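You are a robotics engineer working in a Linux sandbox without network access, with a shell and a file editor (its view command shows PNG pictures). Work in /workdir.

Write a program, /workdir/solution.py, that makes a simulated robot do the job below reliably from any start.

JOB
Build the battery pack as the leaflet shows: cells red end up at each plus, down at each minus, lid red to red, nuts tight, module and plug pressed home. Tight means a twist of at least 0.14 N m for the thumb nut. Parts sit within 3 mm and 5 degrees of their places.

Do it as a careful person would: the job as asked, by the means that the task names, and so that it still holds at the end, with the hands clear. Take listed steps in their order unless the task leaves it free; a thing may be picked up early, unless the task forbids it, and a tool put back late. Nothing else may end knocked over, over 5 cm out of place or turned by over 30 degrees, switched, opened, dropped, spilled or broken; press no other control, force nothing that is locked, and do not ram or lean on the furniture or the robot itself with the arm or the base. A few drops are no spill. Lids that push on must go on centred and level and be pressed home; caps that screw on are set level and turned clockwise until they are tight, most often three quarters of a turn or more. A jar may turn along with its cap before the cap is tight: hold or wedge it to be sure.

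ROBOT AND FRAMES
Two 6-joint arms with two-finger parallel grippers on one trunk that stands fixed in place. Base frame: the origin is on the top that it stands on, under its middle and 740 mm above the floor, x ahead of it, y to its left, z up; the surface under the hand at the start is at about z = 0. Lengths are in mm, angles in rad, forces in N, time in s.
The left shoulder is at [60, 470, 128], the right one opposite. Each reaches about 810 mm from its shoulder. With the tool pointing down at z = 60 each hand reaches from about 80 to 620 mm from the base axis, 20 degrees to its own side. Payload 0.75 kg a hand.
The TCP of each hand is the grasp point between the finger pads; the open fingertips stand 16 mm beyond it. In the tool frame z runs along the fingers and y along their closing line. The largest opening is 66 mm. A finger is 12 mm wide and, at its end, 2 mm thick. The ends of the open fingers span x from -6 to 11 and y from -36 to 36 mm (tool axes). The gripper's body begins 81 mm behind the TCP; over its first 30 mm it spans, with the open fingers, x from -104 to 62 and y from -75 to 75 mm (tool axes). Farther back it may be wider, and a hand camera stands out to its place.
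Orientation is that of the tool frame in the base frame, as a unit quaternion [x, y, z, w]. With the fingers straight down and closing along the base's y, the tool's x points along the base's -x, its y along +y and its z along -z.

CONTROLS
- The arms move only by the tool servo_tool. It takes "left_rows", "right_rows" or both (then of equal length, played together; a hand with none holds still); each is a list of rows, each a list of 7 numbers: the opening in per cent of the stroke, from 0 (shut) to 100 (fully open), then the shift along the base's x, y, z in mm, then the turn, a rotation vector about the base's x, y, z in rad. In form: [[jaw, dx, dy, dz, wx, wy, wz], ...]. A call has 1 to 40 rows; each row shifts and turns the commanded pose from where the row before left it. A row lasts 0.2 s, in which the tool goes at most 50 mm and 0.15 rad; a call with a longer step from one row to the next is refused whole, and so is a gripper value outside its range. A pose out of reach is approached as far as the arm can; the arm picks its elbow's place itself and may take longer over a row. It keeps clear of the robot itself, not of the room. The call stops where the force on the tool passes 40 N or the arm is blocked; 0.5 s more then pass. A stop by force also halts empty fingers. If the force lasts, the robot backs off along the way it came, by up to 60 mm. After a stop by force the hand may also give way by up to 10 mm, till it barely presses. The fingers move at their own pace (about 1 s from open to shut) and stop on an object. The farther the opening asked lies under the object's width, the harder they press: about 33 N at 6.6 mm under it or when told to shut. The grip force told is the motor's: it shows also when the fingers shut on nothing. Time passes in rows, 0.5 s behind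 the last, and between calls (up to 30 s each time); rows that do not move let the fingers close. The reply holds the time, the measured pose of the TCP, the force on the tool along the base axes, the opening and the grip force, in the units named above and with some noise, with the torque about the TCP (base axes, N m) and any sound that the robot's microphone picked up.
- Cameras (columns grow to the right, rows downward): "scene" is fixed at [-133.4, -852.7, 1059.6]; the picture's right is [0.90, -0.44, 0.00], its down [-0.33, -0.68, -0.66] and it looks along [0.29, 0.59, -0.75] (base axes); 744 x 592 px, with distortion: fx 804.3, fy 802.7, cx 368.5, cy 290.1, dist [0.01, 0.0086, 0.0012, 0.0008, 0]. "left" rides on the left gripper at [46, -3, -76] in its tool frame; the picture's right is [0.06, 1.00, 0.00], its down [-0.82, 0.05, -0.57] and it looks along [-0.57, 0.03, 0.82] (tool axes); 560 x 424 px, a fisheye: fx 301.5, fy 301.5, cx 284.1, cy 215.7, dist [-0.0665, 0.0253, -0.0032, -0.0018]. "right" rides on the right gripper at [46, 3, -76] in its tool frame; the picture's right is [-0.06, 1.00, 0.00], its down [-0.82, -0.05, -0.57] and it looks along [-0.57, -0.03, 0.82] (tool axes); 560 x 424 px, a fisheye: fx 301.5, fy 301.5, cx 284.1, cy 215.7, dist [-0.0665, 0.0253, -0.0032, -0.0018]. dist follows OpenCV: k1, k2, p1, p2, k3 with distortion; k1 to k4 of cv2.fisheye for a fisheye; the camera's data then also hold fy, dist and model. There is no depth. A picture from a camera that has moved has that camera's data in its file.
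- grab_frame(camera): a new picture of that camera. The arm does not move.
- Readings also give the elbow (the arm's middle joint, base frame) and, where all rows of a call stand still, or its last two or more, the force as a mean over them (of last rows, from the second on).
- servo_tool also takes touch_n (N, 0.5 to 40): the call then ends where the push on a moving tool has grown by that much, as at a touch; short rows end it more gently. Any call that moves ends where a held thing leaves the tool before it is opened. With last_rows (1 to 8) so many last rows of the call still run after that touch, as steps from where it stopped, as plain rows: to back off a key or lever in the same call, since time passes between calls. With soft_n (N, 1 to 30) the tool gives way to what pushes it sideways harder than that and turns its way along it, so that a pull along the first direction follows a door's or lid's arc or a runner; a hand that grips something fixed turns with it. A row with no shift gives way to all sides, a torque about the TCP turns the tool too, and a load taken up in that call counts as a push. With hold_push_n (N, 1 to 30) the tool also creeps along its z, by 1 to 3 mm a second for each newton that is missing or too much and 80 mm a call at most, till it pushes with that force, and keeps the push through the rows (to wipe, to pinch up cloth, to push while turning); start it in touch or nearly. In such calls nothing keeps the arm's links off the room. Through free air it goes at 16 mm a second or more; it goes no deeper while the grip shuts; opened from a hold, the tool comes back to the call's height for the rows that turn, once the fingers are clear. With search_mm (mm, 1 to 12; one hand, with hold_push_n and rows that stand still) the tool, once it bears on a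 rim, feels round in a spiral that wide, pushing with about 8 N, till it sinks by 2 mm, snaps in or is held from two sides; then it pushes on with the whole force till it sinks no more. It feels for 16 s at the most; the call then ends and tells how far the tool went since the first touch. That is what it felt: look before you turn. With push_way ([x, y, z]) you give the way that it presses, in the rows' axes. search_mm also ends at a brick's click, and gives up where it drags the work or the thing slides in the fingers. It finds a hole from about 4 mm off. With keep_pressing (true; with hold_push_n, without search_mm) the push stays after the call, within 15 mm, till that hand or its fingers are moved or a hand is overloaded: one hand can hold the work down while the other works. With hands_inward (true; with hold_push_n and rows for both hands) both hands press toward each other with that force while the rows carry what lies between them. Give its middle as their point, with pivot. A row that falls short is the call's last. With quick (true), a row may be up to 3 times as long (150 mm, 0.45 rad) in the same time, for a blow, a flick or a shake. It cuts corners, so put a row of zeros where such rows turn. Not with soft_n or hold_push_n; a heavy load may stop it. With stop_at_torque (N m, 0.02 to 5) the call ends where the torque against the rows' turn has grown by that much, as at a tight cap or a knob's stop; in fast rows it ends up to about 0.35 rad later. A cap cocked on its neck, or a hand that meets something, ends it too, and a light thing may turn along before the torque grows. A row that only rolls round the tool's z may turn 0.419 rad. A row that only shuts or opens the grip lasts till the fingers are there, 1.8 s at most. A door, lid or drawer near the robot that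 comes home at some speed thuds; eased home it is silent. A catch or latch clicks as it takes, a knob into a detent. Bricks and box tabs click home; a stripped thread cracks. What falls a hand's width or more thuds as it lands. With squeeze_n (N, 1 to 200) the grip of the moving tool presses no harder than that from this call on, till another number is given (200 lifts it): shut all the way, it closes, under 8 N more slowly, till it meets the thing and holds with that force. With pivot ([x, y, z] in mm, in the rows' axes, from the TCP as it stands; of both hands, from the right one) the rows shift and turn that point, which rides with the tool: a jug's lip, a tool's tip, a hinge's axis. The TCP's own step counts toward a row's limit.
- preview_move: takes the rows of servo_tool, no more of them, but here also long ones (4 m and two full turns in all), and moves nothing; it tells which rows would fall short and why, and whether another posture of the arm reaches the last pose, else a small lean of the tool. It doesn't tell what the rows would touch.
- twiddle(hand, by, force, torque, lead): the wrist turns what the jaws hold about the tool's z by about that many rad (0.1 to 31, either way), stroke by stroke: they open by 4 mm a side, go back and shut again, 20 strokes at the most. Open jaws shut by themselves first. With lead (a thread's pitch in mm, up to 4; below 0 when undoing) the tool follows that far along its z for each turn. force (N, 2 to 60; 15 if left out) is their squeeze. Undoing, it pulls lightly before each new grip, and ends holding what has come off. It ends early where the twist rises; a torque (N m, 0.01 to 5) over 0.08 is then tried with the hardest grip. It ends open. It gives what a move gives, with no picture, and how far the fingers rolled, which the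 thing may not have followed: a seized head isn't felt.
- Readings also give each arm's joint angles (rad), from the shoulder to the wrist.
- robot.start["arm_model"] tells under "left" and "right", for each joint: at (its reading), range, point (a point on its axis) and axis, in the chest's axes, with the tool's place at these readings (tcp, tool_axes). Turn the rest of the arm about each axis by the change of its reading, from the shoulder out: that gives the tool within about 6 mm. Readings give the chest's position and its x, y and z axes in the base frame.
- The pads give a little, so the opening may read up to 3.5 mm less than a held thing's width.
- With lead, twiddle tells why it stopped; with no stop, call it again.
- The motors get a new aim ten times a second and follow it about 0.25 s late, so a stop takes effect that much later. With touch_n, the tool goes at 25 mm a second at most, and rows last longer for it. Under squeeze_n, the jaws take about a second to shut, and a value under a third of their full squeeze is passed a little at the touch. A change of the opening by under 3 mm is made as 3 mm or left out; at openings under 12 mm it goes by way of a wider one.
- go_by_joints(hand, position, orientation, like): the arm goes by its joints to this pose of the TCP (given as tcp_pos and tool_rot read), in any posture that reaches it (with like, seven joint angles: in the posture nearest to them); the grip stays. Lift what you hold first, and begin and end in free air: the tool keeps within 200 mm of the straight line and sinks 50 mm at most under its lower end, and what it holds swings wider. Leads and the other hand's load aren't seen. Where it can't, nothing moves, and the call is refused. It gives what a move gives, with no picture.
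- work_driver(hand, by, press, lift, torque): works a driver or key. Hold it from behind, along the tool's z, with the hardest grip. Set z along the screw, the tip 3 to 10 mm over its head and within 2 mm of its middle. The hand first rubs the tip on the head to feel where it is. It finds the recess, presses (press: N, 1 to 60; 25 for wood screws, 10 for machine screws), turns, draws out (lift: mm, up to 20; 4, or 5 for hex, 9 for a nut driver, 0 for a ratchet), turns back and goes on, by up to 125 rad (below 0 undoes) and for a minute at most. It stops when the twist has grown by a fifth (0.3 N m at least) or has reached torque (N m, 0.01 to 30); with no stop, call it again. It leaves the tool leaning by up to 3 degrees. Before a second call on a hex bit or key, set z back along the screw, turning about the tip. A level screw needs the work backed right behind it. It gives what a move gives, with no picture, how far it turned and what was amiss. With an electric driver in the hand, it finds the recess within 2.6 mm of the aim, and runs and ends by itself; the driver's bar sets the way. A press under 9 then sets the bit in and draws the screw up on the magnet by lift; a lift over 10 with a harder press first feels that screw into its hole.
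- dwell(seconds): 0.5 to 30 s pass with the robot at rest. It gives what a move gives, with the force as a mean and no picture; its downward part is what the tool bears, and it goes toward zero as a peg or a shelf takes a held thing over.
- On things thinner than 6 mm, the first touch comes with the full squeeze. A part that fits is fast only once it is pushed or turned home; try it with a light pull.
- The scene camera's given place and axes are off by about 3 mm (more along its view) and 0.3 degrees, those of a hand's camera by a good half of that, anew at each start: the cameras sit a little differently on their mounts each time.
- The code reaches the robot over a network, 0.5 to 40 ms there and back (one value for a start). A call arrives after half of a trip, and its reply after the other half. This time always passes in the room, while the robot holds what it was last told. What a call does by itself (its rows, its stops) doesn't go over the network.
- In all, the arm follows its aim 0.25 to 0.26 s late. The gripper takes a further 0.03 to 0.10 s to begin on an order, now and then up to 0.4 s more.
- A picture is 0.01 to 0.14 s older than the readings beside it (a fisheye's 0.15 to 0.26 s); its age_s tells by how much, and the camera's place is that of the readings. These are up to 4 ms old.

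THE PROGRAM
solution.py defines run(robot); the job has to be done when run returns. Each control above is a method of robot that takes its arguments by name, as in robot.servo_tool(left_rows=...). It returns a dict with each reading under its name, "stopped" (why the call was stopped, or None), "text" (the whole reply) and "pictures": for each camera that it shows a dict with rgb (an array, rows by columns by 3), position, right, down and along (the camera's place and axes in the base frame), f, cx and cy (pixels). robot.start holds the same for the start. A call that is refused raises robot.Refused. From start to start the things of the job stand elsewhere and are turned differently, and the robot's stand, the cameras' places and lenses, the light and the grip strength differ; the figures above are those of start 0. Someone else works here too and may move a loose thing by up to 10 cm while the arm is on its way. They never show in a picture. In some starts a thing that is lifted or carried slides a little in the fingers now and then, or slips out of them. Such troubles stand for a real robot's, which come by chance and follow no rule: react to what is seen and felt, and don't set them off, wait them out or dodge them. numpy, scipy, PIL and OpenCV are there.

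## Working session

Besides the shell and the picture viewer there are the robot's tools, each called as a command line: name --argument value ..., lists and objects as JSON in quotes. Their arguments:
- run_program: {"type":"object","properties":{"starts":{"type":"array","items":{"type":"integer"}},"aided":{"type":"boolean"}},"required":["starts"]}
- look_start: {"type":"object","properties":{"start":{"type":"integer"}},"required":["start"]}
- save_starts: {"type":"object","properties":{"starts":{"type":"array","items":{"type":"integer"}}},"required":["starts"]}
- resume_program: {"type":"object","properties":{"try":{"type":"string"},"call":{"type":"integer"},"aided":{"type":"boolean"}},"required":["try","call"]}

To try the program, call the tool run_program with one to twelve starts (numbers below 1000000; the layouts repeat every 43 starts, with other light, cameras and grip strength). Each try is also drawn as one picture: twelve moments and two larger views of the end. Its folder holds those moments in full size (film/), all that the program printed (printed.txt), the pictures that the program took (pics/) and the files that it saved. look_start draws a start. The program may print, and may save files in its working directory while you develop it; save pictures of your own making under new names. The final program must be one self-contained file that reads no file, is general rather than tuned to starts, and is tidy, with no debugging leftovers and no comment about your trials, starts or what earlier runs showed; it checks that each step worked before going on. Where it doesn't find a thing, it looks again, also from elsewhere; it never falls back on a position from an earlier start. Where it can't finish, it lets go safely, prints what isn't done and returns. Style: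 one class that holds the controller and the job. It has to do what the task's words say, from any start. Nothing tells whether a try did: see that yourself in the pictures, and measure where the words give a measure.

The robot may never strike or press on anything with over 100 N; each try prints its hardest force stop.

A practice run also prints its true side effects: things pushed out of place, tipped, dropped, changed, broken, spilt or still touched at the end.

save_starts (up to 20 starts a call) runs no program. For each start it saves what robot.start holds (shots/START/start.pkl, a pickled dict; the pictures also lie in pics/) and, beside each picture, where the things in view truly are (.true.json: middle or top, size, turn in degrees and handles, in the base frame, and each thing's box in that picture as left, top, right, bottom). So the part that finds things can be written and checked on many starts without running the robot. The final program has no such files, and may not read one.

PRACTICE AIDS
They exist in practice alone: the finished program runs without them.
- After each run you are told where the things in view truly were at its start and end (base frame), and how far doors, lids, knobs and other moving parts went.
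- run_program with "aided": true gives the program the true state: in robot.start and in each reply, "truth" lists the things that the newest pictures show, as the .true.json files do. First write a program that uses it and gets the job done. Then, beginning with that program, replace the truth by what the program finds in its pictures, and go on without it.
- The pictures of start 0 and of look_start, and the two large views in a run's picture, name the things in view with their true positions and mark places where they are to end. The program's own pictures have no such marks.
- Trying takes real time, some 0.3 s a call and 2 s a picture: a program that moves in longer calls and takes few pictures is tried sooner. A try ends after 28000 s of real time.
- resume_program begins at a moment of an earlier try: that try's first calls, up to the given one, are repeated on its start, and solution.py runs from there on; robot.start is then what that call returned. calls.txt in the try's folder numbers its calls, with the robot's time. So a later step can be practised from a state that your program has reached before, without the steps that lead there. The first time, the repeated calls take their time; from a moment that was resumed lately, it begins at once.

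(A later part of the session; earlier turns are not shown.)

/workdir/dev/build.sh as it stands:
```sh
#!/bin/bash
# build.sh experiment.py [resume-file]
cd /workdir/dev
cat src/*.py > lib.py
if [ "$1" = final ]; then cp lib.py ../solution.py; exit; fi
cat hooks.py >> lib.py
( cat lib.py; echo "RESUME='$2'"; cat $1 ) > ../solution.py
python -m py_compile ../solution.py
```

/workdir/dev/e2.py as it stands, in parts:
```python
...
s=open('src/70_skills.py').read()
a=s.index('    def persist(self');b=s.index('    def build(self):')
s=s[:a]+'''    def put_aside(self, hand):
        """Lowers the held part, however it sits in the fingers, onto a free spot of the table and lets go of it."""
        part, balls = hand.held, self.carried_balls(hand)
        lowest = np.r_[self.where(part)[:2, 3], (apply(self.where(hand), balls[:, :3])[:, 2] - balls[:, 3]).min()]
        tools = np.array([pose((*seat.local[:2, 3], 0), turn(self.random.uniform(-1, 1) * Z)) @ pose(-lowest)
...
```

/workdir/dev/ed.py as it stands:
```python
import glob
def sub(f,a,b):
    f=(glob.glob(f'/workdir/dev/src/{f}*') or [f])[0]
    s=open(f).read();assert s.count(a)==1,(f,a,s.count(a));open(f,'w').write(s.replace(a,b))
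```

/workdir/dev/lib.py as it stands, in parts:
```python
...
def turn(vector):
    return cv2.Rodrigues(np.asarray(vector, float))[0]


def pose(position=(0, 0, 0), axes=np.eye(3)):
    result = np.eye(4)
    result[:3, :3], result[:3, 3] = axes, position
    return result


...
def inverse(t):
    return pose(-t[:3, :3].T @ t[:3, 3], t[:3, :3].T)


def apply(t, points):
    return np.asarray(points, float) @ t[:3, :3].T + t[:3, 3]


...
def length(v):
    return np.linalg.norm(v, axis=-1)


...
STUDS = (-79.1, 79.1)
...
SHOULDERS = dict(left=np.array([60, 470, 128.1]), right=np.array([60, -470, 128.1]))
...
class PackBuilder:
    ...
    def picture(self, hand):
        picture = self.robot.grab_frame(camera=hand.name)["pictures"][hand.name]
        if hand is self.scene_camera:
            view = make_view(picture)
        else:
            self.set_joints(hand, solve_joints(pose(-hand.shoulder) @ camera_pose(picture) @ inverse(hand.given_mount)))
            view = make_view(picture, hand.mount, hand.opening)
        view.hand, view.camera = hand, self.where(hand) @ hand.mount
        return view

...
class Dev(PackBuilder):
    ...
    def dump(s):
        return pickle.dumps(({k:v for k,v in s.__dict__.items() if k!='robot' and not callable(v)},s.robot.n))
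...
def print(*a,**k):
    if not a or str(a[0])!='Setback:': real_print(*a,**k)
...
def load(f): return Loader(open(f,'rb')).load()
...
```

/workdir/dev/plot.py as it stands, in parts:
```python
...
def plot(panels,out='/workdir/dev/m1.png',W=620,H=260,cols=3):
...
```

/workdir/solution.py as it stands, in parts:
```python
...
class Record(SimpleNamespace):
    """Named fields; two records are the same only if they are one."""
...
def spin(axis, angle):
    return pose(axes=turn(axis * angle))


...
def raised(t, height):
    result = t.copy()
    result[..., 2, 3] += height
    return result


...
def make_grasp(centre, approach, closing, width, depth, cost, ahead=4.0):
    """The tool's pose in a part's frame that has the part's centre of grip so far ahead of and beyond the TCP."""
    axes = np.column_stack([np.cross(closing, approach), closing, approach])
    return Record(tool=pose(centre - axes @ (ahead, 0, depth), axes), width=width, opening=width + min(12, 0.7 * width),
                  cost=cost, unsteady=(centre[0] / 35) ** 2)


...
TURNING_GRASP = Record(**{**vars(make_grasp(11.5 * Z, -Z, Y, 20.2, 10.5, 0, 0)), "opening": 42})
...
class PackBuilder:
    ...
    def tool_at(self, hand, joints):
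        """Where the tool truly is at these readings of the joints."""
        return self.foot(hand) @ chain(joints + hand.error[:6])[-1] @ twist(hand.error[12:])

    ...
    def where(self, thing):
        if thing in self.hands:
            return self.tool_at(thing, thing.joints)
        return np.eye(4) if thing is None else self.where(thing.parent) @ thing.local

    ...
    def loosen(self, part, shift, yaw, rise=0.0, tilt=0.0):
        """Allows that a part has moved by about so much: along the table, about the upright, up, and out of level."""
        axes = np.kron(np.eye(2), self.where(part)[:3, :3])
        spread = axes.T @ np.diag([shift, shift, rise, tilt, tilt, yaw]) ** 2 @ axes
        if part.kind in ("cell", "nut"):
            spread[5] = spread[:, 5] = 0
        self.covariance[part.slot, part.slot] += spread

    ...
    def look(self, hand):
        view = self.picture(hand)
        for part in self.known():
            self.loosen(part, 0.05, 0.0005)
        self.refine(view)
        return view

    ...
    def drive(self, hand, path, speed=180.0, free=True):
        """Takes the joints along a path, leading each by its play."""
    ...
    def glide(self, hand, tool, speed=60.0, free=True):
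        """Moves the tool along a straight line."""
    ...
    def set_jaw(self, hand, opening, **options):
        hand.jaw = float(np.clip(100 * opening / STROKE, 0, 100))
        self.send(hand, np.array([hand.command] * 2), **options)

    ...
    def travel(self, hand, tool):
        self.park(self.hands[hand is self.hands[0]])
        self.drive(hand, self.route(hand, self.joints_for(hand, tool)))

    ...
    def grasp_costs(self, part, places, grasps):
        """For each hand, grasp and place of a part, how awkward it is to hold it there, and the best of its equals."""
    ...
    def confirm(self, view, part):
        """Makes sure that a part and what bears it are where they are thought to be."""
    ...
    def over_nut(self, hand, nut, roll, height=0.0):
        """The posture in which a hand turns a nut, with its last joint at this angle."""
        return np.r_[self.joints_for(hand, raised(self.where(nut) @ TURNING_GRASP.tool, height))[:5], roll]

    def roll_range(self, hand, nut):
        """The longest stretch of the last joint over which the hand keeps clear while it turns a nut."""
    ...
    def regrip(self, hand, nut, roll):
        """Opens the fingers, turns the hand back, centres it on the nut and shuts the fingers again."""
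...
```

```bash
cd /workdir/dev; export OMP_NUM_THREADS=1; cat plot.py | head -20; cat > t10.py <<'E'
# nut angle since catch against the twist read
from lib import *
import glob,sys,re
def series(d):
    L={c[0]:c for c in load(d+'/calls.pkl')};out=[];cur=None
    def rel(n,which):
        T=L[n][3].get('truth') or [];cr=[t for t in T if 'cradle' in t['name']]
        if not cr: return None
        W=inverse(pose((*cr[0]['centre'][:2],0),turn(np.radians(cr[0]['yaw'])*Z)))
        for t in T:
            p=apply(W,t['centre'])
            if 'nut' in t['name'] and p[2]>80 and abs(p[0]-STUDS[which])<8: return -(t['yaw']-cr[0]['yaw']),t['centre'][2]
    for l in open(d+'/log.txt'):
        w=l.split()
        if len(w)<2 or not w[0].isdigit(): continue
        n=int(w[0])
        if 'checkpoint' in l and 'nut' in l: which=int(w[-1])-1
        if w[1]=='thread' and w[2]=='True':
            r=rel(n-1,which)
            if r: cur=dict(d=d,which=which,a=0,y=r[0],rows=[]);out.append(cur);r=rel(n,which);cur['a']+=(r[0]-cur['y']+180)%360-180;cur['y']=r[0]
        if w[1]=='roll' and cur:
            r=rel(n,cur['which'])
            if r is None: cur['a']+=np.degrees(float(w[2]));cur['y']+=np.degrees(float(w[2]));continue
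            cmd=np.degrees(float(w[2]));da=(r[0]-cur['y']-cmd*.7+180)%360-180+cmd*.7;cur['a']+=da;cur['y']=r[0]
            cur['rows'].append((cur['a'],da,float(w[4]),float(w[2]),r[1]))
    return [c for c in out if len(c['rows'])>8]
if __name__=='__main__':
    S=sum([series(d) for d in sorted(sum([glob.glob('../runs/%s_*'%r) for r in sys.argv[1:]],[]))],[])
    pickle.dump(S,open('t10.pkl','wb'))
    A=np.array([r for c in S for r in c['rows'] if r[3]<.3 and r[1]>7])
    for lo in range(1950,2400,15):
        m=(A[:,0]>=lo)&(A[:,0]<lo+15)
        if m.sum(): print(lo,m.sum(),'%.3f %.3f'%(A[m,2].mean(),A[m,2].std()))
    print(sorted(int(c['a']) for c in S))
E
python t10.py 046 048
```

```text
import cv2,numpy as np
def plot(panels,out='/workdir/dev/m1.png',W=620,H=260,cols=3):
    rows=(len(panels)+cols-1)//cols
    M=np.full((rows*H,cols*W,3),255,np.uint8)
    C=[(200,0,0),(0,0,220),(0,150,0),(0,0,0),(200,0,200),(0,160,200),(120,120,120)]
    for k,(title,series) in enumerate(panels):
        ox,oy=k%cols*W,k//cols*H
        xs=np.concatenate([np.ravel(s[0]) for s in series]);ys=np.concatenate([np.ravel(s[1]) for s in series])
        x0,x1,y0,y1=xs.min(),xs.max()+1e-9,ys.min(),ys.max()+1e-9
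        f=lambda x,y:np.c_[ox+55+(np.array(x)-x0)/(x1-x0)*(W-65),oy+H-20-(np.array(y)-y0)/(y1-y0)*(H-40)].astype(np.int32)
        for v in np.linspace(y0,y1,5):
            p=f([x0,x1],[v,v]);cv2.line(M,tuple(p[0]),tuple(p[1]),(220,220,220));cv2.putText(M,'%.3g'%v,(ox+2,p[0][1]+4),0,.4,(0,0,0))
        for v in np.linspace(x0,x1,5):
            p=f([v,v],[y0,y1]);cv2.line(M,tuple(p[0]),tuple(p[1]),(220,220,220));cv2.putText(M,'%.3g'%v,(p[0][0]-15,oy+H-5),0,.4,(0,0,0))
        for i,s in enumerate(series):
            p=f(s[0],s[1])
            if len(s)>2:
                for q in p: cv2.circle(M,tuple(q),2,C[i%7],-1)
            else: cv2.polylines(M,[p],False,C[i%7],1,cv2.LINE_AA)
        cv2.putText(M,title,(ox+60,oy+14),0,.5,(0,0,0))
1950 58 0.062 0.026
1965 57 0.064 0.023
1980 57 0.068 0.021
1995 63 0.065 0.025
2010 60 0.063 0.022
2025 53 0.067 0.023
2040 63 0.066 0.022
2055 63 0.070 0.021
2070 52 0.076 0.022
2085 62 0.072 0.024
2100 62 0.070 0.022
2115 56 0.078 0.019
2130 58 0.083 0.029
2145 63 0.086 0.026
2160 60 0.111 0.028
2175 63 0.145 0.035
2190 66 0.205 0.045
2205 19 0.239 0.056
2220 4 0.217 0.068
2235 2 0.270 0.010
[2202, 2203, 2203, 2203, 2203, 2203, 2203, 2204, 2205, 2205, 2205, 2205, 2205, 2206, 2206, 2206, 2206, 2206, 2207, 2207, 2207, 2207, 2207, 2207, 2207, 2208, 2208, 2208, 2208, 2208, 2208, 2209, 2209, 2210, 2211, 2213, 2214, 2214, 2215, 2219, 2221, 2222, 2222, 2223, 2248]
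```

```bash
cd /workdir/dev; export OMP_NUM_THREADS=1; cat > t11.py <<'E'
from lib import *
from plot import plot
import glob
S=pickle.load(open('t10.pkl','rb'))
A=np.array([r for c in S for r in c['rows'] if r[3]<.3])
mv=A[A[:,1]>7];sl=A[(A[:,1]<=7)&(A[:,1]>=2)];st=A[A[:,1]<2]
for lo in range(2160,2230,5):
    m=(mv[:,0]>=lo)&(mv[:,0]<lo+5);s=(sl[:,0]>=lo)&(sl[:,0]<lo+5)
    print(lo,m.sum(),'%.3f %.3f'%(mv[m,2].mean(),mv[m,2].std()) if m.any() else '',s.sum(),'%.3f'%sl[s,2].mean() if s.any() else '')
# free air torque after turning back
F=[]
for d in glob.glob('../runs/048_*'):
    for c in load(d+'/calls.pkl'):
        for h in SHOULDERS:
            r=c[2].get(h+'_rows')
            if r and np.sum(r,0)[6]>3 and abs(np.sum(r,0)[1:4]).max()<15: F.append(c[3][h+'_torque'][2])
print('free air',len(F),np.mean(F),np.median(F),np.std(F))
k=lambda a:a[a[:,0]>2100]
plot([('twist vs angle',[(k(mv)[:,0],k(mv)[:,2],1),(k(sl)[:,0],k(sl)[:,2],1),(k(st)[:,0],k(st)[:,2],1)])],W=1100,H=500,cols=1)
E
python t11.py
```

```text
2160 16 0.103 0.021 0 
2165 26 0.115 0.031 0 
2170 18 0.111 0.028 1 0.150
2175 21 0.131 0.031 0 
2180 23 0.142 0.030 2 0.105
2185 19 0.165 0.034 3 0.137
2190 23 0.180 0.031 2 0.110
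2195 21 0.214 0.033 7 0.156
2200 22 0.224 0.053 17 0.197
2205 13 0.243 0.040 15 0.239
2210 5 0.226 0.086 7 0.224
2215 1 0.250 0.000 5 0.214
2220 3 0.230 0.075 0 
2225 0  0 
free air 172 -0.044767441860465114 -0.04 0.025641841904329336
```

View /workdir/dev/m1.png

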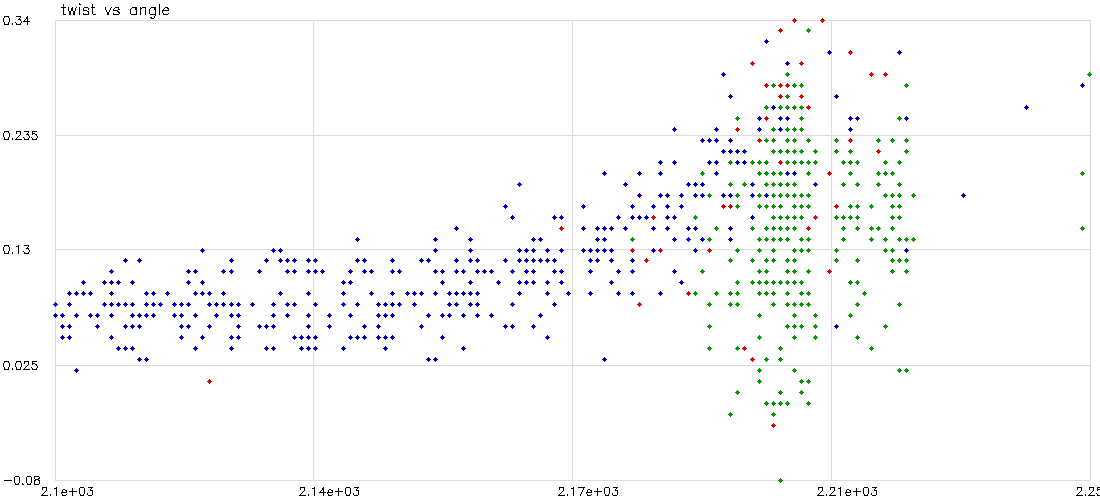

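```bash
cd /workdir/dev; export OMP_NUM_THREADS=1; cat > t12.py <<'E'
from lib import *
import glob,sys,re
for d in sys.argv[3:]:
    d='../runs/'+d;L={c[0]:c for c in load(d+'/calls.pkl')};log={}
    for l in open(d+'/log.txt'):
        w=l.split()
        if len(w)>1 and w[0].isdigit() and w[1] in('roll','nudge','set_jaw','thread'): log[int(w[0])]=' '.join(w[1:])[:60]
    last=None
    for n in range(int(sys.argv[1]),int(sys.argv[2])):
        cr=[t for t in L[n][3].get('truth') or [] if 'cradle' in t['name']]
        if cr and L[n][1]!='grab_frame':
            p=(*cr[0]['centre'][:2],cr[0]['yaw'],cr[0]['tilt'])
            if last and (length(np.subtract(p,last)[:3])>1.1): print(n,p,log.get(n),'| before:',log.get(n-2))
            last=p
E
python t12.py 270 540 048_start83
```

```text
306 (126.0, -6.0, 92.0, 0) roll 4.99 T 0.06 F [-0. -2. 5.] w 19.4 [(97.0, -156.0)] | before: nudge [-1. -0.2 -0.6] F [ 0. -4. 0.] w 42.1
312 (125.0, -8.0, 91.0, 0) roll 4.96 T 0.07 F [0. 1. 2.] w 19.1 [(96.0, -80.0)] | before: nudge [-0.7 0.5 -0.1] F [ 0. -1. -0.] w 41.4
319 (125.0, -12.0, 89.0, 0) roll 5.06 T 0.08 F [-1. -3. 2.] w 19.4 [(96.0, -10.0)] | before: nudge [ 0.1 -0.2 -0.4] F [0. 2. 0.] w 42.1
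327 (129.0, -14.0, 87.0, 0) roll 5.15 T 0.06 F [2. 2. 5.] w 19.4 [(95.0, 56.0)] | before: nudge [-0.1 0.2 0.9] F [0. 4. 0.] w 42.5
333 (128.0, -14.0, 86.0, 0) roll 5.07 T 0.08 F [ 1. 1. -0.] w 19.1 [(94.0, 129.0)] | before: nudge [0. 0.1 0.4] F [ 0. -4. -1.] w 41.4
342 (128.0, -18.0, 86.0, 0) roll 5.01 T 0.05 F [-0. -3. 3.] w 19.4 [(94.0, -158.0)] | before: nudge [-0.9 -0.4 -0.5] F [-1. -1. -0.] w 42.1
349 (131.0, -21.0, 83.0, 0) roll 3.05 T 0.05 F [ 2. 4. -0.] w 19.4 [(93.0, 28.0)] | before: nudge [-0.5 -0.1 0.3] F [2. 3. 0.] w 42.5
366 (130.0, -23.0, 83.0, 0) roll 0.20 T 0.09 F [-0. -1. -1.] w 19.1 [(93.0, -86.0)] | before: roll 0.20 T 0.10 F [ 0. -0. 1.] w 19.1 [(93.0, -63.0)]
381 (129.0, -22.0, 81.0, 0) roll 0.20 T 0.25 F [-1. -3. 0.] w 19.4 [(93.0, 112.0)] | before: roll 0.20 T 0.14 F [-1. -3. 2.] w 19.1 [(93.0, 126.0)]
440 (128.0, -22.0, 82.0, 0) roll 4.93 T 0.04 F [0. 3. 0.] w 19.1 [(96.0, 131.0), (93.0,  | before: nudge [-0.4 0. -0.8] F [-0. -0. -1.] w 41.4
462 (133.0, -22.0, 78.0, 0) None | before: roll 4.94 T 0.05 F [1. 2. 7.] w 19.4 [(95.0, -60.0), (93.0, 
510 (139.0, -23.0, 74.0, 0) None | before: roll 4.92 T 0.06 F [-1. -4. 1.] w 19.1 [(94.0, 67.0), (93.0,
518 (140.0, -24.0, 74.0, 0) roll 3.46 T 0.06 F [3. 8. 2.] w 19.4 [(93.0, -151.0), (93.0, | before: nudge [-0.4 -1. 2.1] F [ 0. -3. -1.] w 42.1
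```

```bash
cd /workdir/dev; export OMP_NUM_THREADS=1; python - <<'E'
from ed import sub
sub('45','''TURNING_GRASP = Record(**{**vars(make_grasp(11.5 * Z, -Z, Y, 20.2, 10.5, 0, 0)), "opening": 42})''','''TURNING_GRASP = make_grasp(11.5 * Z, -Z, Y, 20.2, 10.5, 0, 0)''')
sub('70','''        """Opens the fingers, turns the hand back, centres it on the nut and shuts the fingers again."""
        self.set_jaw(hand, TURNING_GRASP.opening)
        self.drive(hand, [self.over_nut(hand, nut, hand.joints[5], 1), self.over_nut(hand, nut, roll)], 400)
        self.loosen(self.cradle, 1, 0.01)
        self.loosen(nut, 0.05, 0, 0.5)
        self.confirm(self.look(hand), nut)
''','''        """Opens the fingers, turns the hand back above the nut, comes down on it and shuts the fingers again."""
        self.set_jaw(hand, TURNING_GRASP.opening)
        self.drive(hand, [self.over_nut(hand, nut, angle, 15) for angle in (hand.joints[5], roll)], 400)
        self.loosen(self.cradle, 1, 0.01)
        self.loosen(nut, 0.05, 0, 0.5)
        self.confirm(self.look(hand), nut)
        self.drive(hand, [self.over_nut(hand, nut, roll, 4)], 60)
''')
sub('70','''        self.confirm(self.look(hand), nut)
        self.glide(hand, self.tool_at(hand, self.over_nut(hand, nut, low)))
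        while''','''        self.confirm(self.look(hand), nut)
        while''')
E
grep checkpoint ../runs/048_start83/log.txt | tail -5; cat > y8.py <<'E'
def experiment(b):
    nut=[p for p in b.parts if p.kind=='nut' and p.local[0,3]>0][0]
    costs=b.grasp_costs(nut,[b.where(nut)],[TURNING_GRASP])[0];hand=b.hands[costs.argmin()]
    low,high=b.roll_range(hand,nut);b.set_jaw(hand,32)
    b.travel(hand,b.tool_at(hand,b.over_nut(hand,nut,low,35)));b.confirm(b.look(hand),nut)
    b.regrip(hand,nut,low)
    c=b.where(b.cradle)@pose((-79,0,0));t=b.where(hand)
    for a in (.1,.2,.3,.4): b.glide(hand,raised(c@spin(Z,-a)@inverse(c)@t,3),30,free=False)
    b.set_jaw(hand,40);b.glide(hand,raised(b.where(hand),60),free=False)
E
./build.sh y8.py /workdir/runs/048_start83/$(ls -t ../runs/048_start83 | grep ck_ | sort -t_ -k2 -n | tail -1); grep RESUME= ../solution.py
```

```text
566 == checkpoint press in the module
597 == checkpoint press in the plug
601 == checkpoint press in the plug
621 == checkpoint press in the plug
651 == checkpoint end
RESUME='/workdir/runs/048_start83/ck_651.pkl'
```

```bash
cd /workdir/dev; ls; ls src; wc -l src/*; cat build.sh; cat y8.py; cat y1.py; ls ../runs | tail -5
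```

```text
a3.py
a6.py
a7.py
a8.py
a9.py
b1.py
b2.py
b3.py
b4.py
b5.py
b6.py
ba.py
ba6.pkl
base.py
build.sh
c1.py
c2.py
cal21.pkl
cal28.pkl
cal35.pkl
cal4.pkl
chk.py
cl.py
crop.py
d1.pkl
d1.py
d2.py
d3.py
d4.py
draw.py
e1.py
e2.py
e3.py
e4.py
ed.py
edg.py
f1.py
fake.py
fitshape.py
hooks.py
k1.py
k2.py
k3.py
kin.py
lag.py
lib.py
m1.png
m2.png
m3.png
mont.py
n1.py
n2.py
n3.py
n4.py
n5.py
n6.py
n7.py
nutp.py
nuts.py
pal.pkl
pal.py
pal2.npy
pal2.py
plot.py
pv.py
pz.py
rect.py
refit.py
rel.py
sc1.py
sc2.py
sc3.py
shapes.py
show.py
slip.py
sm.py
src
strokes.py
t1.py
t10.pkl
t10.py
t11.py
t12.py
t2.py
t3.py
t4.py
t5.py
t6.py
t7.py
t8.py
t9.py
tilt.py
tr.py
v0.py
v1.py
w1.py
w2.py
w3.py
x1.py
x2.py
x3.py
x4.py
x5.py
x6.py
x7.py
x8.py
x9.py
xs.py
y1.py
y2.py
y3.py
y4.py
y5.py
y6.py
y7.py
y8.py
10_geometry.py
20_parts.py
30_vision.py
35_detect.py
40_arm.py
45_grasps.py
50_state.py
55_motion.py
60_plan.py
65_find.py
70_skills.py
   108 src/10_geometry.py
   119 src/20_parts.py
   263 src/30_vision.py
   180 src/35_detect.py
    89 src/40_arm.py
    72 src/45_grasps.py
   257 src/50_state.py
   111 src/55_motion.py
   151 src/60_plan.py
   202 src/65_find.py
   377 src/70_skills.py
  1929 total
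#!/bin/bash
# build.sh experiment.py [resume-file]
cd /workdir/dev
cat src/*.py > lib.py
if [ "$1" = final ]; then cp lib.py ../solution.py; exit; fi
cat hooks.py >> lib.py
( cat lib.py; echo "RESUME='$2'"; cat $1 ) > ../solution.py
python -m py_compile ../solution.py
def experiment(b):
    nut=[p for p in b.parts if p.kind=='nut' and p.local[0,3]>0][0]
    costs=b.grasp_costs(nut,[b.where(nut)],[TURNING_GRASP])[0];hand=b.hands[costs.argmin()]
    low,high=b.roll_range(hand,nut);b.set_jaw(hand,32)
    b.travel(hand,b.tool_at(hand,b.over_nut(hand,nut,low,35)));b.confirm(b.look(hand),nut)
    b.regrip(hand,nut,low)
    c=b.where(b.cradle)@pose((-79,0,0));t=b.where(hand)
    for a in (.1,.2,.3,.4): b.glide(hand,raised(c@spin(Z,-a)@inverse(c)@t,3),30,free=False)
    b.set_jaw(hand,40);b.glide(hand,raised(b.where(hand),60),free=False)
def experiment(b):
    if RESUME: b.take_stock=lambda:None
    b.build()
048_start86
048_start87
048_start88
048_start89
048_start90
```

resume_program --try "048_start83" --call 651 --aided true

```text
start 83: the program ran to its end; ended at 1428 s after 17 calls; force stops 0; side effects: none; picture: runs/049_start83/film.png
truly, at the start (base frame, mm): cell cradle middle [124.0, -5.0, 45.0], turned 95.0 degrees; teal cell middle [351.0, 301.0, 38.0], turned -70.0 degrees; teal cell middle [300.0, 323.0, 38.0], turned -20.0 degrees; teal cell middle [327.0, 251.0, 38.0], turned 30.0 degrees; teal cell middle [313.0, 287.0, 38.0], turned 80.0 degrees; teal cell middle [338.0, 336.0, 38.0], turned 130.0 degrees; teal cell middle [364.0, 265.0, 38.0], turned -180.0 degrees; yellow cell spacer middle [137.0, -244.0, 6.0], turned -103.0 degrees; contact lid middle [230.0, -94.0, 10.0], turned -87.0 degrees; thumb nut middle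 [367.0, 25.0, 8.0], turned 60.0 degrees; thumb nut middle [414.0, -104.0, 8.0], turned 136.0 degrees; blue protection module middle [373.0, 406.0, 9.0], turned -71.0 degrees; orange link plug middle [503.0, -118.0, 6.0], turned 152.0 degrees; cell stand middle [332.0, 294.0, 10.0], turned -70.0 degrees; battery pack leaflet middle [561.0, 156.0, 133.0], turned -90.0 degrees
truly, at the end (base frame, mm): cell cradle middle [169.0, -39.0, 45.0], turned 53.0 degrees; teal cell middle [189.0, -12.0, 42.0], turned 105.0 degrees; teal cell middle [202.0, 6.0, 42.0], turned -120.0 degrees; teal cell middle [136.0, -83.0, 42.0], turned 18.0 degrees; teal cell middle [175.0, -30.0, 42.0], turned 23.0 degrees; teal cell middle [162.0, -47.0, 42.0], turned -63.0 degrees; teal cell middle [149.0, -65.0, 42.0], turned 84.0 degrees; yellow cell spacer middle [169.0, -39.0, 69.0], turned -127.0 degrees; contact lid middle [170.0, -39.0, 84.0], turned 53.0 degrees; thumb nut middle [216.0, 25.0, 93.0], turned -49.0 degrees; thumb nut middle [121.0, -102.0, 93.0], turned 82.0 degrees; blue protection module middle [157.0, -56.0, 96.0], turned 54.0 degrees; orange link plug middle [192.0, -10.0, 102.0], turned -127.0 degrees; cell stand middle [333.0, 294.0, 10.0], turned -70.0 degrees; battery pack leaflet middle [561.0, 156.0, 133.0], turned -90.0 degrees
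0 setbacks; real 40 s
```

```bash
cd /workdir/dev; cat src/70_skills.py
```

```text
    # ------------------------------------------------------------ taking and putting

    def holds(self, hand, width):
        return -4.5 < hand.opening - width < 2

    def watch(self, hand):
        """Looks at the held part, which may have slid in the fingers."""
        part, view = hand.held, self.picture(hand)
        if not self.holds(hand, hand.leg.grasp.width):
            raise Setback(f"the {part.kind} has slipped out of the fingers")
        before = self.snapshot()
        for slide in (0.15, 1.5, 5, 12):
            self.restore(before)
            spread = adjoint(inverse(part.local)) @ np.diag([1, 0.05, 1, 0.002, 0.025, 0.002]) * slide
            spread[5] *= part.kind not in ("cell", "nut")
            self.covariance[part.slot, part.slot] += spread @ spread.T
            self.refine(view)
            if self.seen(view, part) and part.match > hand.match * (0.85 if slide < 1 else 0.7 if slide < 10 else 0):
                hand.match = part.match
                return view
        self.restore(before)
        raise Setback(f"the {part.kind} sits askew in the fingers")

    def centre(self, hand, point, place, within):
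        """Nudges a point of the tool till it is this near to a place along the table; gives the distance that is left."""
        for leeway in (1, 1, 1, 1.2, 1.4, 1.7, 2, 2.3):
            miss = (apply(self.where(hand), point) - place) / leeway
            if length(miss[:2]) < within and abs(miss[2]) < 1.5 or length(hand.force) > 18:
                break
            self.nudge(hand, point, place)
        return length(apply(self.where(hand), point) - place)

    def grip(self, hand, part, grasp, equal):
        """Comes down on a part with open fingers, looking on the way, and shuts them."""
        def tool(height=0.0):
            return raised(self.where(part) @ equal @ grasp.tool, height)

        self.set_jaw(hand, grasp.opening)
        heights = (55, 45, 35)
        self.travel(hand, tool(heights[np.argmax(self.room(hand, np.array([*map(tool, heights)])) > 0)]))
        self.confirm(self.look(hand), part)
        self.glide(hand, tool(25))
        self.confirm(self.look(hand), part)
        self.glide(hand, tool(8))
        self.nudge(hand, 10 * Z, apply(tool(), 10 * Z))
        if self.centre(hand, 10 * Z, apply(tool(), 10 * Z), 1.5) > 5:
            raise Setback(f"the fingers don't get round the {part.kind}")
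        self.set_jaw(hand, 0)
        if not self.holds(hand, grasp.width):
            self.set_jaw(hand, grasp.opening)
            self.lose(part)
            raise Setback(f"the fingers missed the {part.kind}")

    def take(self, leg):
        hand, part = leg.hand, leg.part
        hand.leg, part.turned = leg, 0.0
        part.tried.append((hand, leg.grasp))
        self.grip(hand, part, leg.grasp, leg.first)
        lift, local = 75 if part.parent else 40, inverse(self.where(hand)) @ self.where(part) @ leg.first
        local[1, 3] -= apply(local, apply(leg.grasp.tool, 0 * Z))[1]
        self.assign(part, hand, self.where(hand) @ local, (0.7, 0.02, 0.7, 0.02))
        hand.held, hand.match = part, 0.5
        self.glide(hand, raised(self.where(hand), lift))
        self.watch(hand)

    def target(self, leg, height=0.0, aside=0 * X):
        return pose(aside + height * Z) @ self.where(leg.seat.parent) @ leg.seat.local @ leg.last

    def misfit(self, leg):
        """How far the part's corners are from where they belong: along the table, and in height."""
        corners = corners_of(leg.part.shape)
        miss = apply(self.where(leg.part), corners) - apply(self.target(leg), corners)
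        return length(miss[:, :2].mean(0)), abs(miss[:, 2]).max()

    def look_at_seat(self, leg):
        for bearer in self.lineage(leg.seat.parent)[:1]:
            self.loosen(bearer, 0.5, 0.005)
        self.confirm(self.watch(leg.hand), leg.seat.parent)

    def put(self, leg):
        """Lines the held part up over its seat and lowers it; where it catches, it is tried again a little aside."""
        hand, part, seat = leg.hand, leg.part, leg.seat
        hand.leg, fit = leg, seat.parent and dict(nut=self.thread, module=self.press, plug=self.press).get(part.kind)
        sides = (30, -30) if seat.parent and part.shape.radius > 60 else (0,)
        hovers = np.array([self.target(leg, seat.hover) @ pose(side * Y) @ inverse(part.local) for side in sides])
        self.travel(hand, hovers[self.room(hand, hovers).argmax()])
        self.look_at_seat(leg)
        tip = -CELL_HALF * self.target(leg)[2, :3] * (part.kind == "cell" and bool(seat.parent))
        if tip.any():
            self.centre(hand, apply(part.local, tip), apply(self.target(leg, seat.hover - 2), tip), 1.5)
        for ahead, across in np.multiply(ASIDE if seat.parent else ASIDE[:1], 0.2 if fit else 1):
            self.glide(hand, self.target(leg, seat.entry + 9) @ inverse(part.local))
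            self.look_at_seat(leg)
            way = unit(np.cross(self.where(hand)[:3, 1], Z))
            aside = ahead * way + across * np.cross(Z, way)
            if seat.parent:
                self.glide(hand, self.target(leg, seat.entry + 5, aside) @ inverse(part.local), 20)
                self.centre(hand, apply(part.local, tip), apply(self.target(leg, seat.entry + 3, aside), tip), 0.8)
            if fit(leg, aside) if fit else self.lower(leg, tip, aside):
                return
        self.glide(hand, self.target(leg, seat.hover) @ inverse(part.local))
        self.put_aside(hand)
        raise Setback(f"the {part.kind} doesn't go into its place")

    def lower(self, leg, tip, aside):
        """Lowers the held part's tip in stages, each with a second, harder push if need be; tells if it has arrived."""
        hand, point = leg.hand, apply(leg.part.local, tip)
        for height in np.linspace(leg.seat.entry + 3, -2, 2 + int(leg.seat.entry / 8))[1:]:
            place, aside = apply(self.target(leg, height, aside), tip), 0 * X
            for _ in range(2):
                self.nudge(hand, point, place, free=False)
                if (apply(self.where(hand), point) - place)[2] < 3 - min(height, 0):
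                    break
            else:
                if leg.seat.parent:
                    return False
        if leg.seat.parent:
            self.look_at_seat(leg)
        return self.misfit(leg)[1] < (3.5 if leg.seat.parent else 7)

    def push(self, hand, point, force):
        self.send(hand, np.linspace(hand.command, self.pushing(hand, hand.joints, point, force), 4)[[1, 2, 3, 3, 3]])

    def touch_down(self, leg, aside):
        """Brings the held part onto its seat's rim in short steps, in which the joints' play can't lead it astray."""
        hand, point = leg.hand, leg.part.local[:3, 3]
        self.centre(hand, point, self.target(leg, leg.seat.entry + 1, aside)[:3, 3], 0.6)
        self.nudge(hand, point, self.target(leg, leg.seat.entry - 1.5, aside)[:3, 3], free=False)
        self.push(hand, point, 7)
        self.look_at_seat(leg)

    def thread(self, leg, aside):
        """Sets the held nut on its stud and, if the thread has drawn it onto its axis, starts it; tells if it has.

        A picture tells little of depth, so the nut is taken to be where its line of sight meets the stud's height.
        """
        self.touch_down(leg, aside)
        hand, nut = leg.hand, self.where(leg.part)
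        miss, sight = (nut - self.target(leg))[:3, 3], (nut - self.where(hand) @ hand.mount)[:3, 3]
        if length(miss - sight * miss[2] / sight[2]) > 1.7 or abs(miss[2]) > 3 or length(nut[:2, 2]) > 0.08:
            return False
        turned = self.joints_for(hand, nut @ spin(Z, -FIRST_TURN) @ inverse(leg.part.local))
        leg.part.turned = FIRST_TURN
        self.send(hand, hand.command + np.outer(ramp(FIRST_TURN, 1), turned - hand.joints))
        return True

    def press(self, leg, aside):
        """Sets the held part into its socket's mouth and pushes ever harder till it snaps; tells if it is home."""
        hand, point, snaps = leg.hand, leg.part.local[:3, 3], self.snaps
        self.touch_down(leg, aside)
        if self.snaps == snaps and self.misfit(leg)[0] > 1.4:
            return False
        start = self.where(leg.part)
        for force in (15, 20, 25, 30, 36, 42):
            if self.snaps == snaps and hand.force[2] < 28 and length((self.where(leg.part) - start)[:2, 3]) < 3.6:
                self.push(hand, point, force)
        self.push(hand, point, 15)
        self.push(hand, point, 0)
        if self.snaps == snaps:
            self.look_at_seat(leg)
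        return self.snaps > snaps or self.misfit(leg)[1] < 1.5

    def let_go(self, leg):
        hand, part, seat = leg.hand, leg.part, leg.seat
        where = self.where(seat.parent) @ seat.local
        if seat.parent is None:
            now = self.where(part) @ inverse(leg.last)
            where = pose((*now[:2, 3], where[2, 3]), turn(untwist(now @ inverse(where))[5] * Z) @ where[:3, :3])
        self.assign(part, seat.parent, where, (0.8, 0.01, 1.5, 0.02) if seat.parent else (2, 0.05, 0.05, 0.001), seat)
        hand.held, part.tried = None, []
        self.set_jaw(hand, leg.grasp.opening)

    def release(self, leg):
        """Eases the arm, opens the fingers, draws back and sees whether the part stays in its seat."""
        hand = leg.hand
        if not leg.part.turned:
            self.nudge(hand, 10 * Z, apply(self.where(hand), 10 * Z), free=False)
        self.let_go(leg)
        self.glide(hand, raised(self.where(hand), 40))
        self.confirm(self.look(hand), leg.part)

    # ------------------------------------------------------------ tightening

    def over_nut(self, hand, nut, roll, height=0.0):
        """The posture in which a hand turns a nut, with its last joint at this angle."""
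        return np.r_[self.joints_for(hand, raised(self.where(nut) @ TURNING_GRASP.tool, height))[:5], roll]

    def roll_range(self, hand, nut):
        """The longest stretch of the last joint over which the hand keeps clear while it turns a nut."""
        rolls, balls = np.arange(-2.6, 2.61, 0.2), hand_balls(TURNING_GRASP.opening)
        body = balls[balls[:, 2] < -20]
        centres = np.array([apply(self.tool_at(hand, self.over_nut(hand, nut, roll)), body[:, :3]) for roll in rolls])
        gap = self.clearance(None, centres, body[:, 3], [nut])
        clear = np.r_[False, gap >= min(12, np.percentile(gap, 70)), False]
        starts, ends = np.flatnonzero(np.diff(clear)).reshape(-1, 2).T
        longest = (ends - starts).argmax()
        return rolls[starts[longest]], rolls[ends[longest] - 1]

    def roll(self, hand, joints, angle, pace, push):
        """Turns the last joint on from this posture while pushing down; gives the twist that the wrist then bears."""
        aim, count = self.pushing(hand, np.r_[joints[:5], hand.joints[5]], 0 * Z, push), int(np.ceil(angle / pace))
        aim[5] = hand.command[5]
        self.send(hand, aim + np.outer(np.arange(count + 3).clip(0, count) * angle / count, np.eye(6)[5]))
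        return -hand.torque @ self.where(hand)[:3, 2]

    def regrip(self, hand, nut, roll):
        """Opens the fingers, turns the hand back above the nut, comes down on it and shuts the fingers again."""
        self.set_jaw(hand, TURNING_GRASP.opening)
        self.drive(hand, [self.over_nut(hand, nut, angle, 15) for angle in (hand.joints[5], roll)], 400)
        self.loosen(self.cradle, 1, 0.01)
        self.loosen(nut, 0.05, 0, 0.5)
        self.confirm(self.look(hand), nut)
        self.drive(hand, [self.over_nut(hand, nut, roll, 4)], 60)
        self.centre(hand, 10 * Z, apply(self.where(nut) @ TURNING_GRASP.tool, 10 * Z), 1.0)
        self.set_jaw(hand, 0)
        if not self.holds(hand, TURNING_GRASP.width):
            raise Setback("the fingers missed the nut")

    def pull(self, hand, nut, high, idle):
        """Turns on in short steps till the twist is ample or the fingers slip; gives the greatest twist beyond idle."""
        posture, width, twists = hand.joints, hand.opening, np.zeros(1)
        while hand.joints[5] < high and hand.opening > width - 1.2 and max(twists) < AMPLE and sum(twists > SNUG) < 4:
            nut.turned += 0.2
            twists = np.r_[twists, self.roll(hand, posture, 0.2, 0.1, 3) - idle]
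        return max(twists)

    def tighten(self, nut):
        """Runs a nut down in long strokes, feels for its seat in short ones, and pulls it tight with fresh grips."""
        costs = self.grasp_costs(nut, [self.where(nut)], [TURNING_GRASP])[0]
        if np.isinf(costs.min()):
            raise Setback("can't reach a nut from above")
        hand, idle, pulls = self.hands[costs.argmin()], [0.06], np.zeros(0)
        low, high = self.roll_range(hand, nut)
        self.set_jaw(hand, TURNING_GRASP.opening)
        self.travel(hand, self.tool_at(hand, self.over_nut(hand, nut, low, 35)))
        self.confirm(self.look(hand), nut)
        while sum(pulls > TIGHT) < 2 and sum(pulls > SNUG) < 6:
            if nut.turned > 2 * RUN_DOWN or len(pulls) > 15:
                raise Impasse("a thumb nut doesn't get tight")
            self.regrip(hand, nut, self.random.uniform(low, low + 0.4))
            if nut.turned < RUN_DOWN - 0.5:
                angle = min(high - hand.joints[5], RUN_DOWN - nut.turned)
                idle.append(self.roll(hand, hand.joints, angle, 0.3, 3))
                nut.turned += angle
            else:
                pulls = np.r_[pulls, self.pull(hand, nut, high, min(np.median(idle), 0.08))]
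        self.set_jaw(hand, TURNING_GRASP.opening)
        self.glide(hand, raised(self.where(hand), 35))
        self.confirm(self.look(hand), nut)
        if max(pulls) < TIGHT:
            raise Setback("the fingers slip before the nut is tight")

    # ------------------------------------------------------------ the job

    def choose(self, step):
        """The easiest next leg for a step, among the loose parts of its kind that point the right way best."""
        loose = [part for part in self.known(step.kind) if all(part.seat is not other.seat for other in self.steps)]
        loose = [part for part in loose if part.parent in self.hands] or loose
        upright = [round(self.where(part)[2, 2] * step.seat.local[2, 2]) for part in loose]
        loose = [part for part, value in zip(loose, upright) if value == max(upright)]
        for part in (self.cradle, *[self.lineage(part)[0] for part in loose]):
            if part.rough and part.parent is None:
                self.inspect(part)
                return None
        leg = min((self.plan(part, step.seat, relays=False) for part in loose), key=lambda leg: leg.cost)
        if leg.cost > 2.5:
            leg = min((self.plan(part, step.seat) for part in loose), key=lambda leg: leg.cost)
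        if np.isinf(leg.cost):
            raise Setback(f"no way to bring the {step.kind} to its place")
        return leg

    def seated(self, step):
        return next((part for part in self.parts if part.seat is step.seat), None)

    def undone(self):
        return [step for step in self.steps if step.tight is False or not self.seated(step)]

    def advance(self):
        """Does the next piece of work, or looks the finished pack over."""
        self.find_missing()
        step = next(iter(self.undone()), None)
        if step is None:
            self.look_over()
        elif self.seated(step):
            self.tighten(self.seated(step))
            step.tight = True
        elif leg := self.choose(step):
            if not leg.hand.held:
                self.take(leg)
            self.put(leg)
            self.release(leg)
        return step is None

    def look_over(self):
        if view := self.view_of(self.outline(self.lid)):
            self.loosen(self.cradle, 1, 0.01)
            self.refine(view)
            for part in self.parts[self.parts.index(self.lid):]:
                self.confirm(view, part)

    def arrived(self, leg):
        if leg.part.kind == "nut":
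            return leg.part.turned > 0
        return leg.seat.parent in self.known() and max(self.misfit(leg)) < 3

    def recover(self):
        """After a setback: a part that has reached its seat is let go, empty fingers open, and low hands rise."""
        for hand in self.hands:
            if hand.held and not self.holds(hand, hand.leg.grasp.width):
                self.lose(hand.held)
                hand.held = None
            if hand.held and self.arrived(hand.leg):
                self.let_go(hand.leg)
            if not hand.held and hand.jaw == 0:
                self.set_jaw(hand, hand.opening + 12)
            if self.where(hand)[2, 3] < 150:
                self.glide(hand, raised(self.where(hand), 40), free=False)
            self.get_in_step(hand)

    def put_aside(self, hand):
        """Lowers the held part, however it sits in the fingers, onto a free spot of the table and lets go of it."""
        part, balls = hand.held, self.carried_balls(hand)
        lowest = np.r_[self.where(part)[:2, 3], (apply(self.where(hand), balls[:, :3])[:, 2] - balls[:, 3]).min()]
        tools = np.array([pose((*seat.local[:2, 3], 0), turn(self.random.uniform(-1, 1) * Z)) @ pose(-lowest)
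                          for seat in self.resting_seats(part)]).reshape(-1, 4, 4) @ self.where(hand)
        room = np.minimum(self.room(hand, tools), self.room(hand, raised(tools, 40)))
        if room.max() < 5:
            raise Setback(f"no room to lay the {part.kind} down")
        self.travel(hand, raised(tools[room.argmax()], 40))
        self.glide(hand, raised(tools[room.argmax()], -2), 30, free=False)
        self.set_jaw(hand, hand.opening + 16)
        self.lose(part)
        hand.held = None
        self.glide(hand, raised(self.where(hand), 50))

    def empty_hands(self):
        for hand in self.hands:
            if hand.held:
                self.put_aside(hand)

    def persist(self, action):
        """Carries out an action and tries it again after each setback, now and then from the start with empty hands."""
        for failures in range(9):
            try:
                if failures:
                    self.recover()
                if failures in (3, 6):
                    self.empty_hands()
                return action()
            except (Setback, self.robot.Refused) as setback:
                print("Setback:", setback)
        raise Impasse("too many setbacks in a row")

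    def withdraw(self):
        self.recover()
        self.empty_hands()
        for hand in self.hands:
            self.park(hand)

    def build(self):
        try:
            self.persist(self.take_stock)
            if not any(self.persist(self.advance) for _ in range(90)):
                raise Impasse("the work makes no headway")
        except Impasse as impasse:
            print("Can't go on:", impasse)
        try:
            self.persist(self.withdraw)
        except Impasse:
            print("Not done: clear the hands")
        for step in self.undone():
            print("Not done:", step.name)


def run(robot):
    PackBuilder(robot).build()
```

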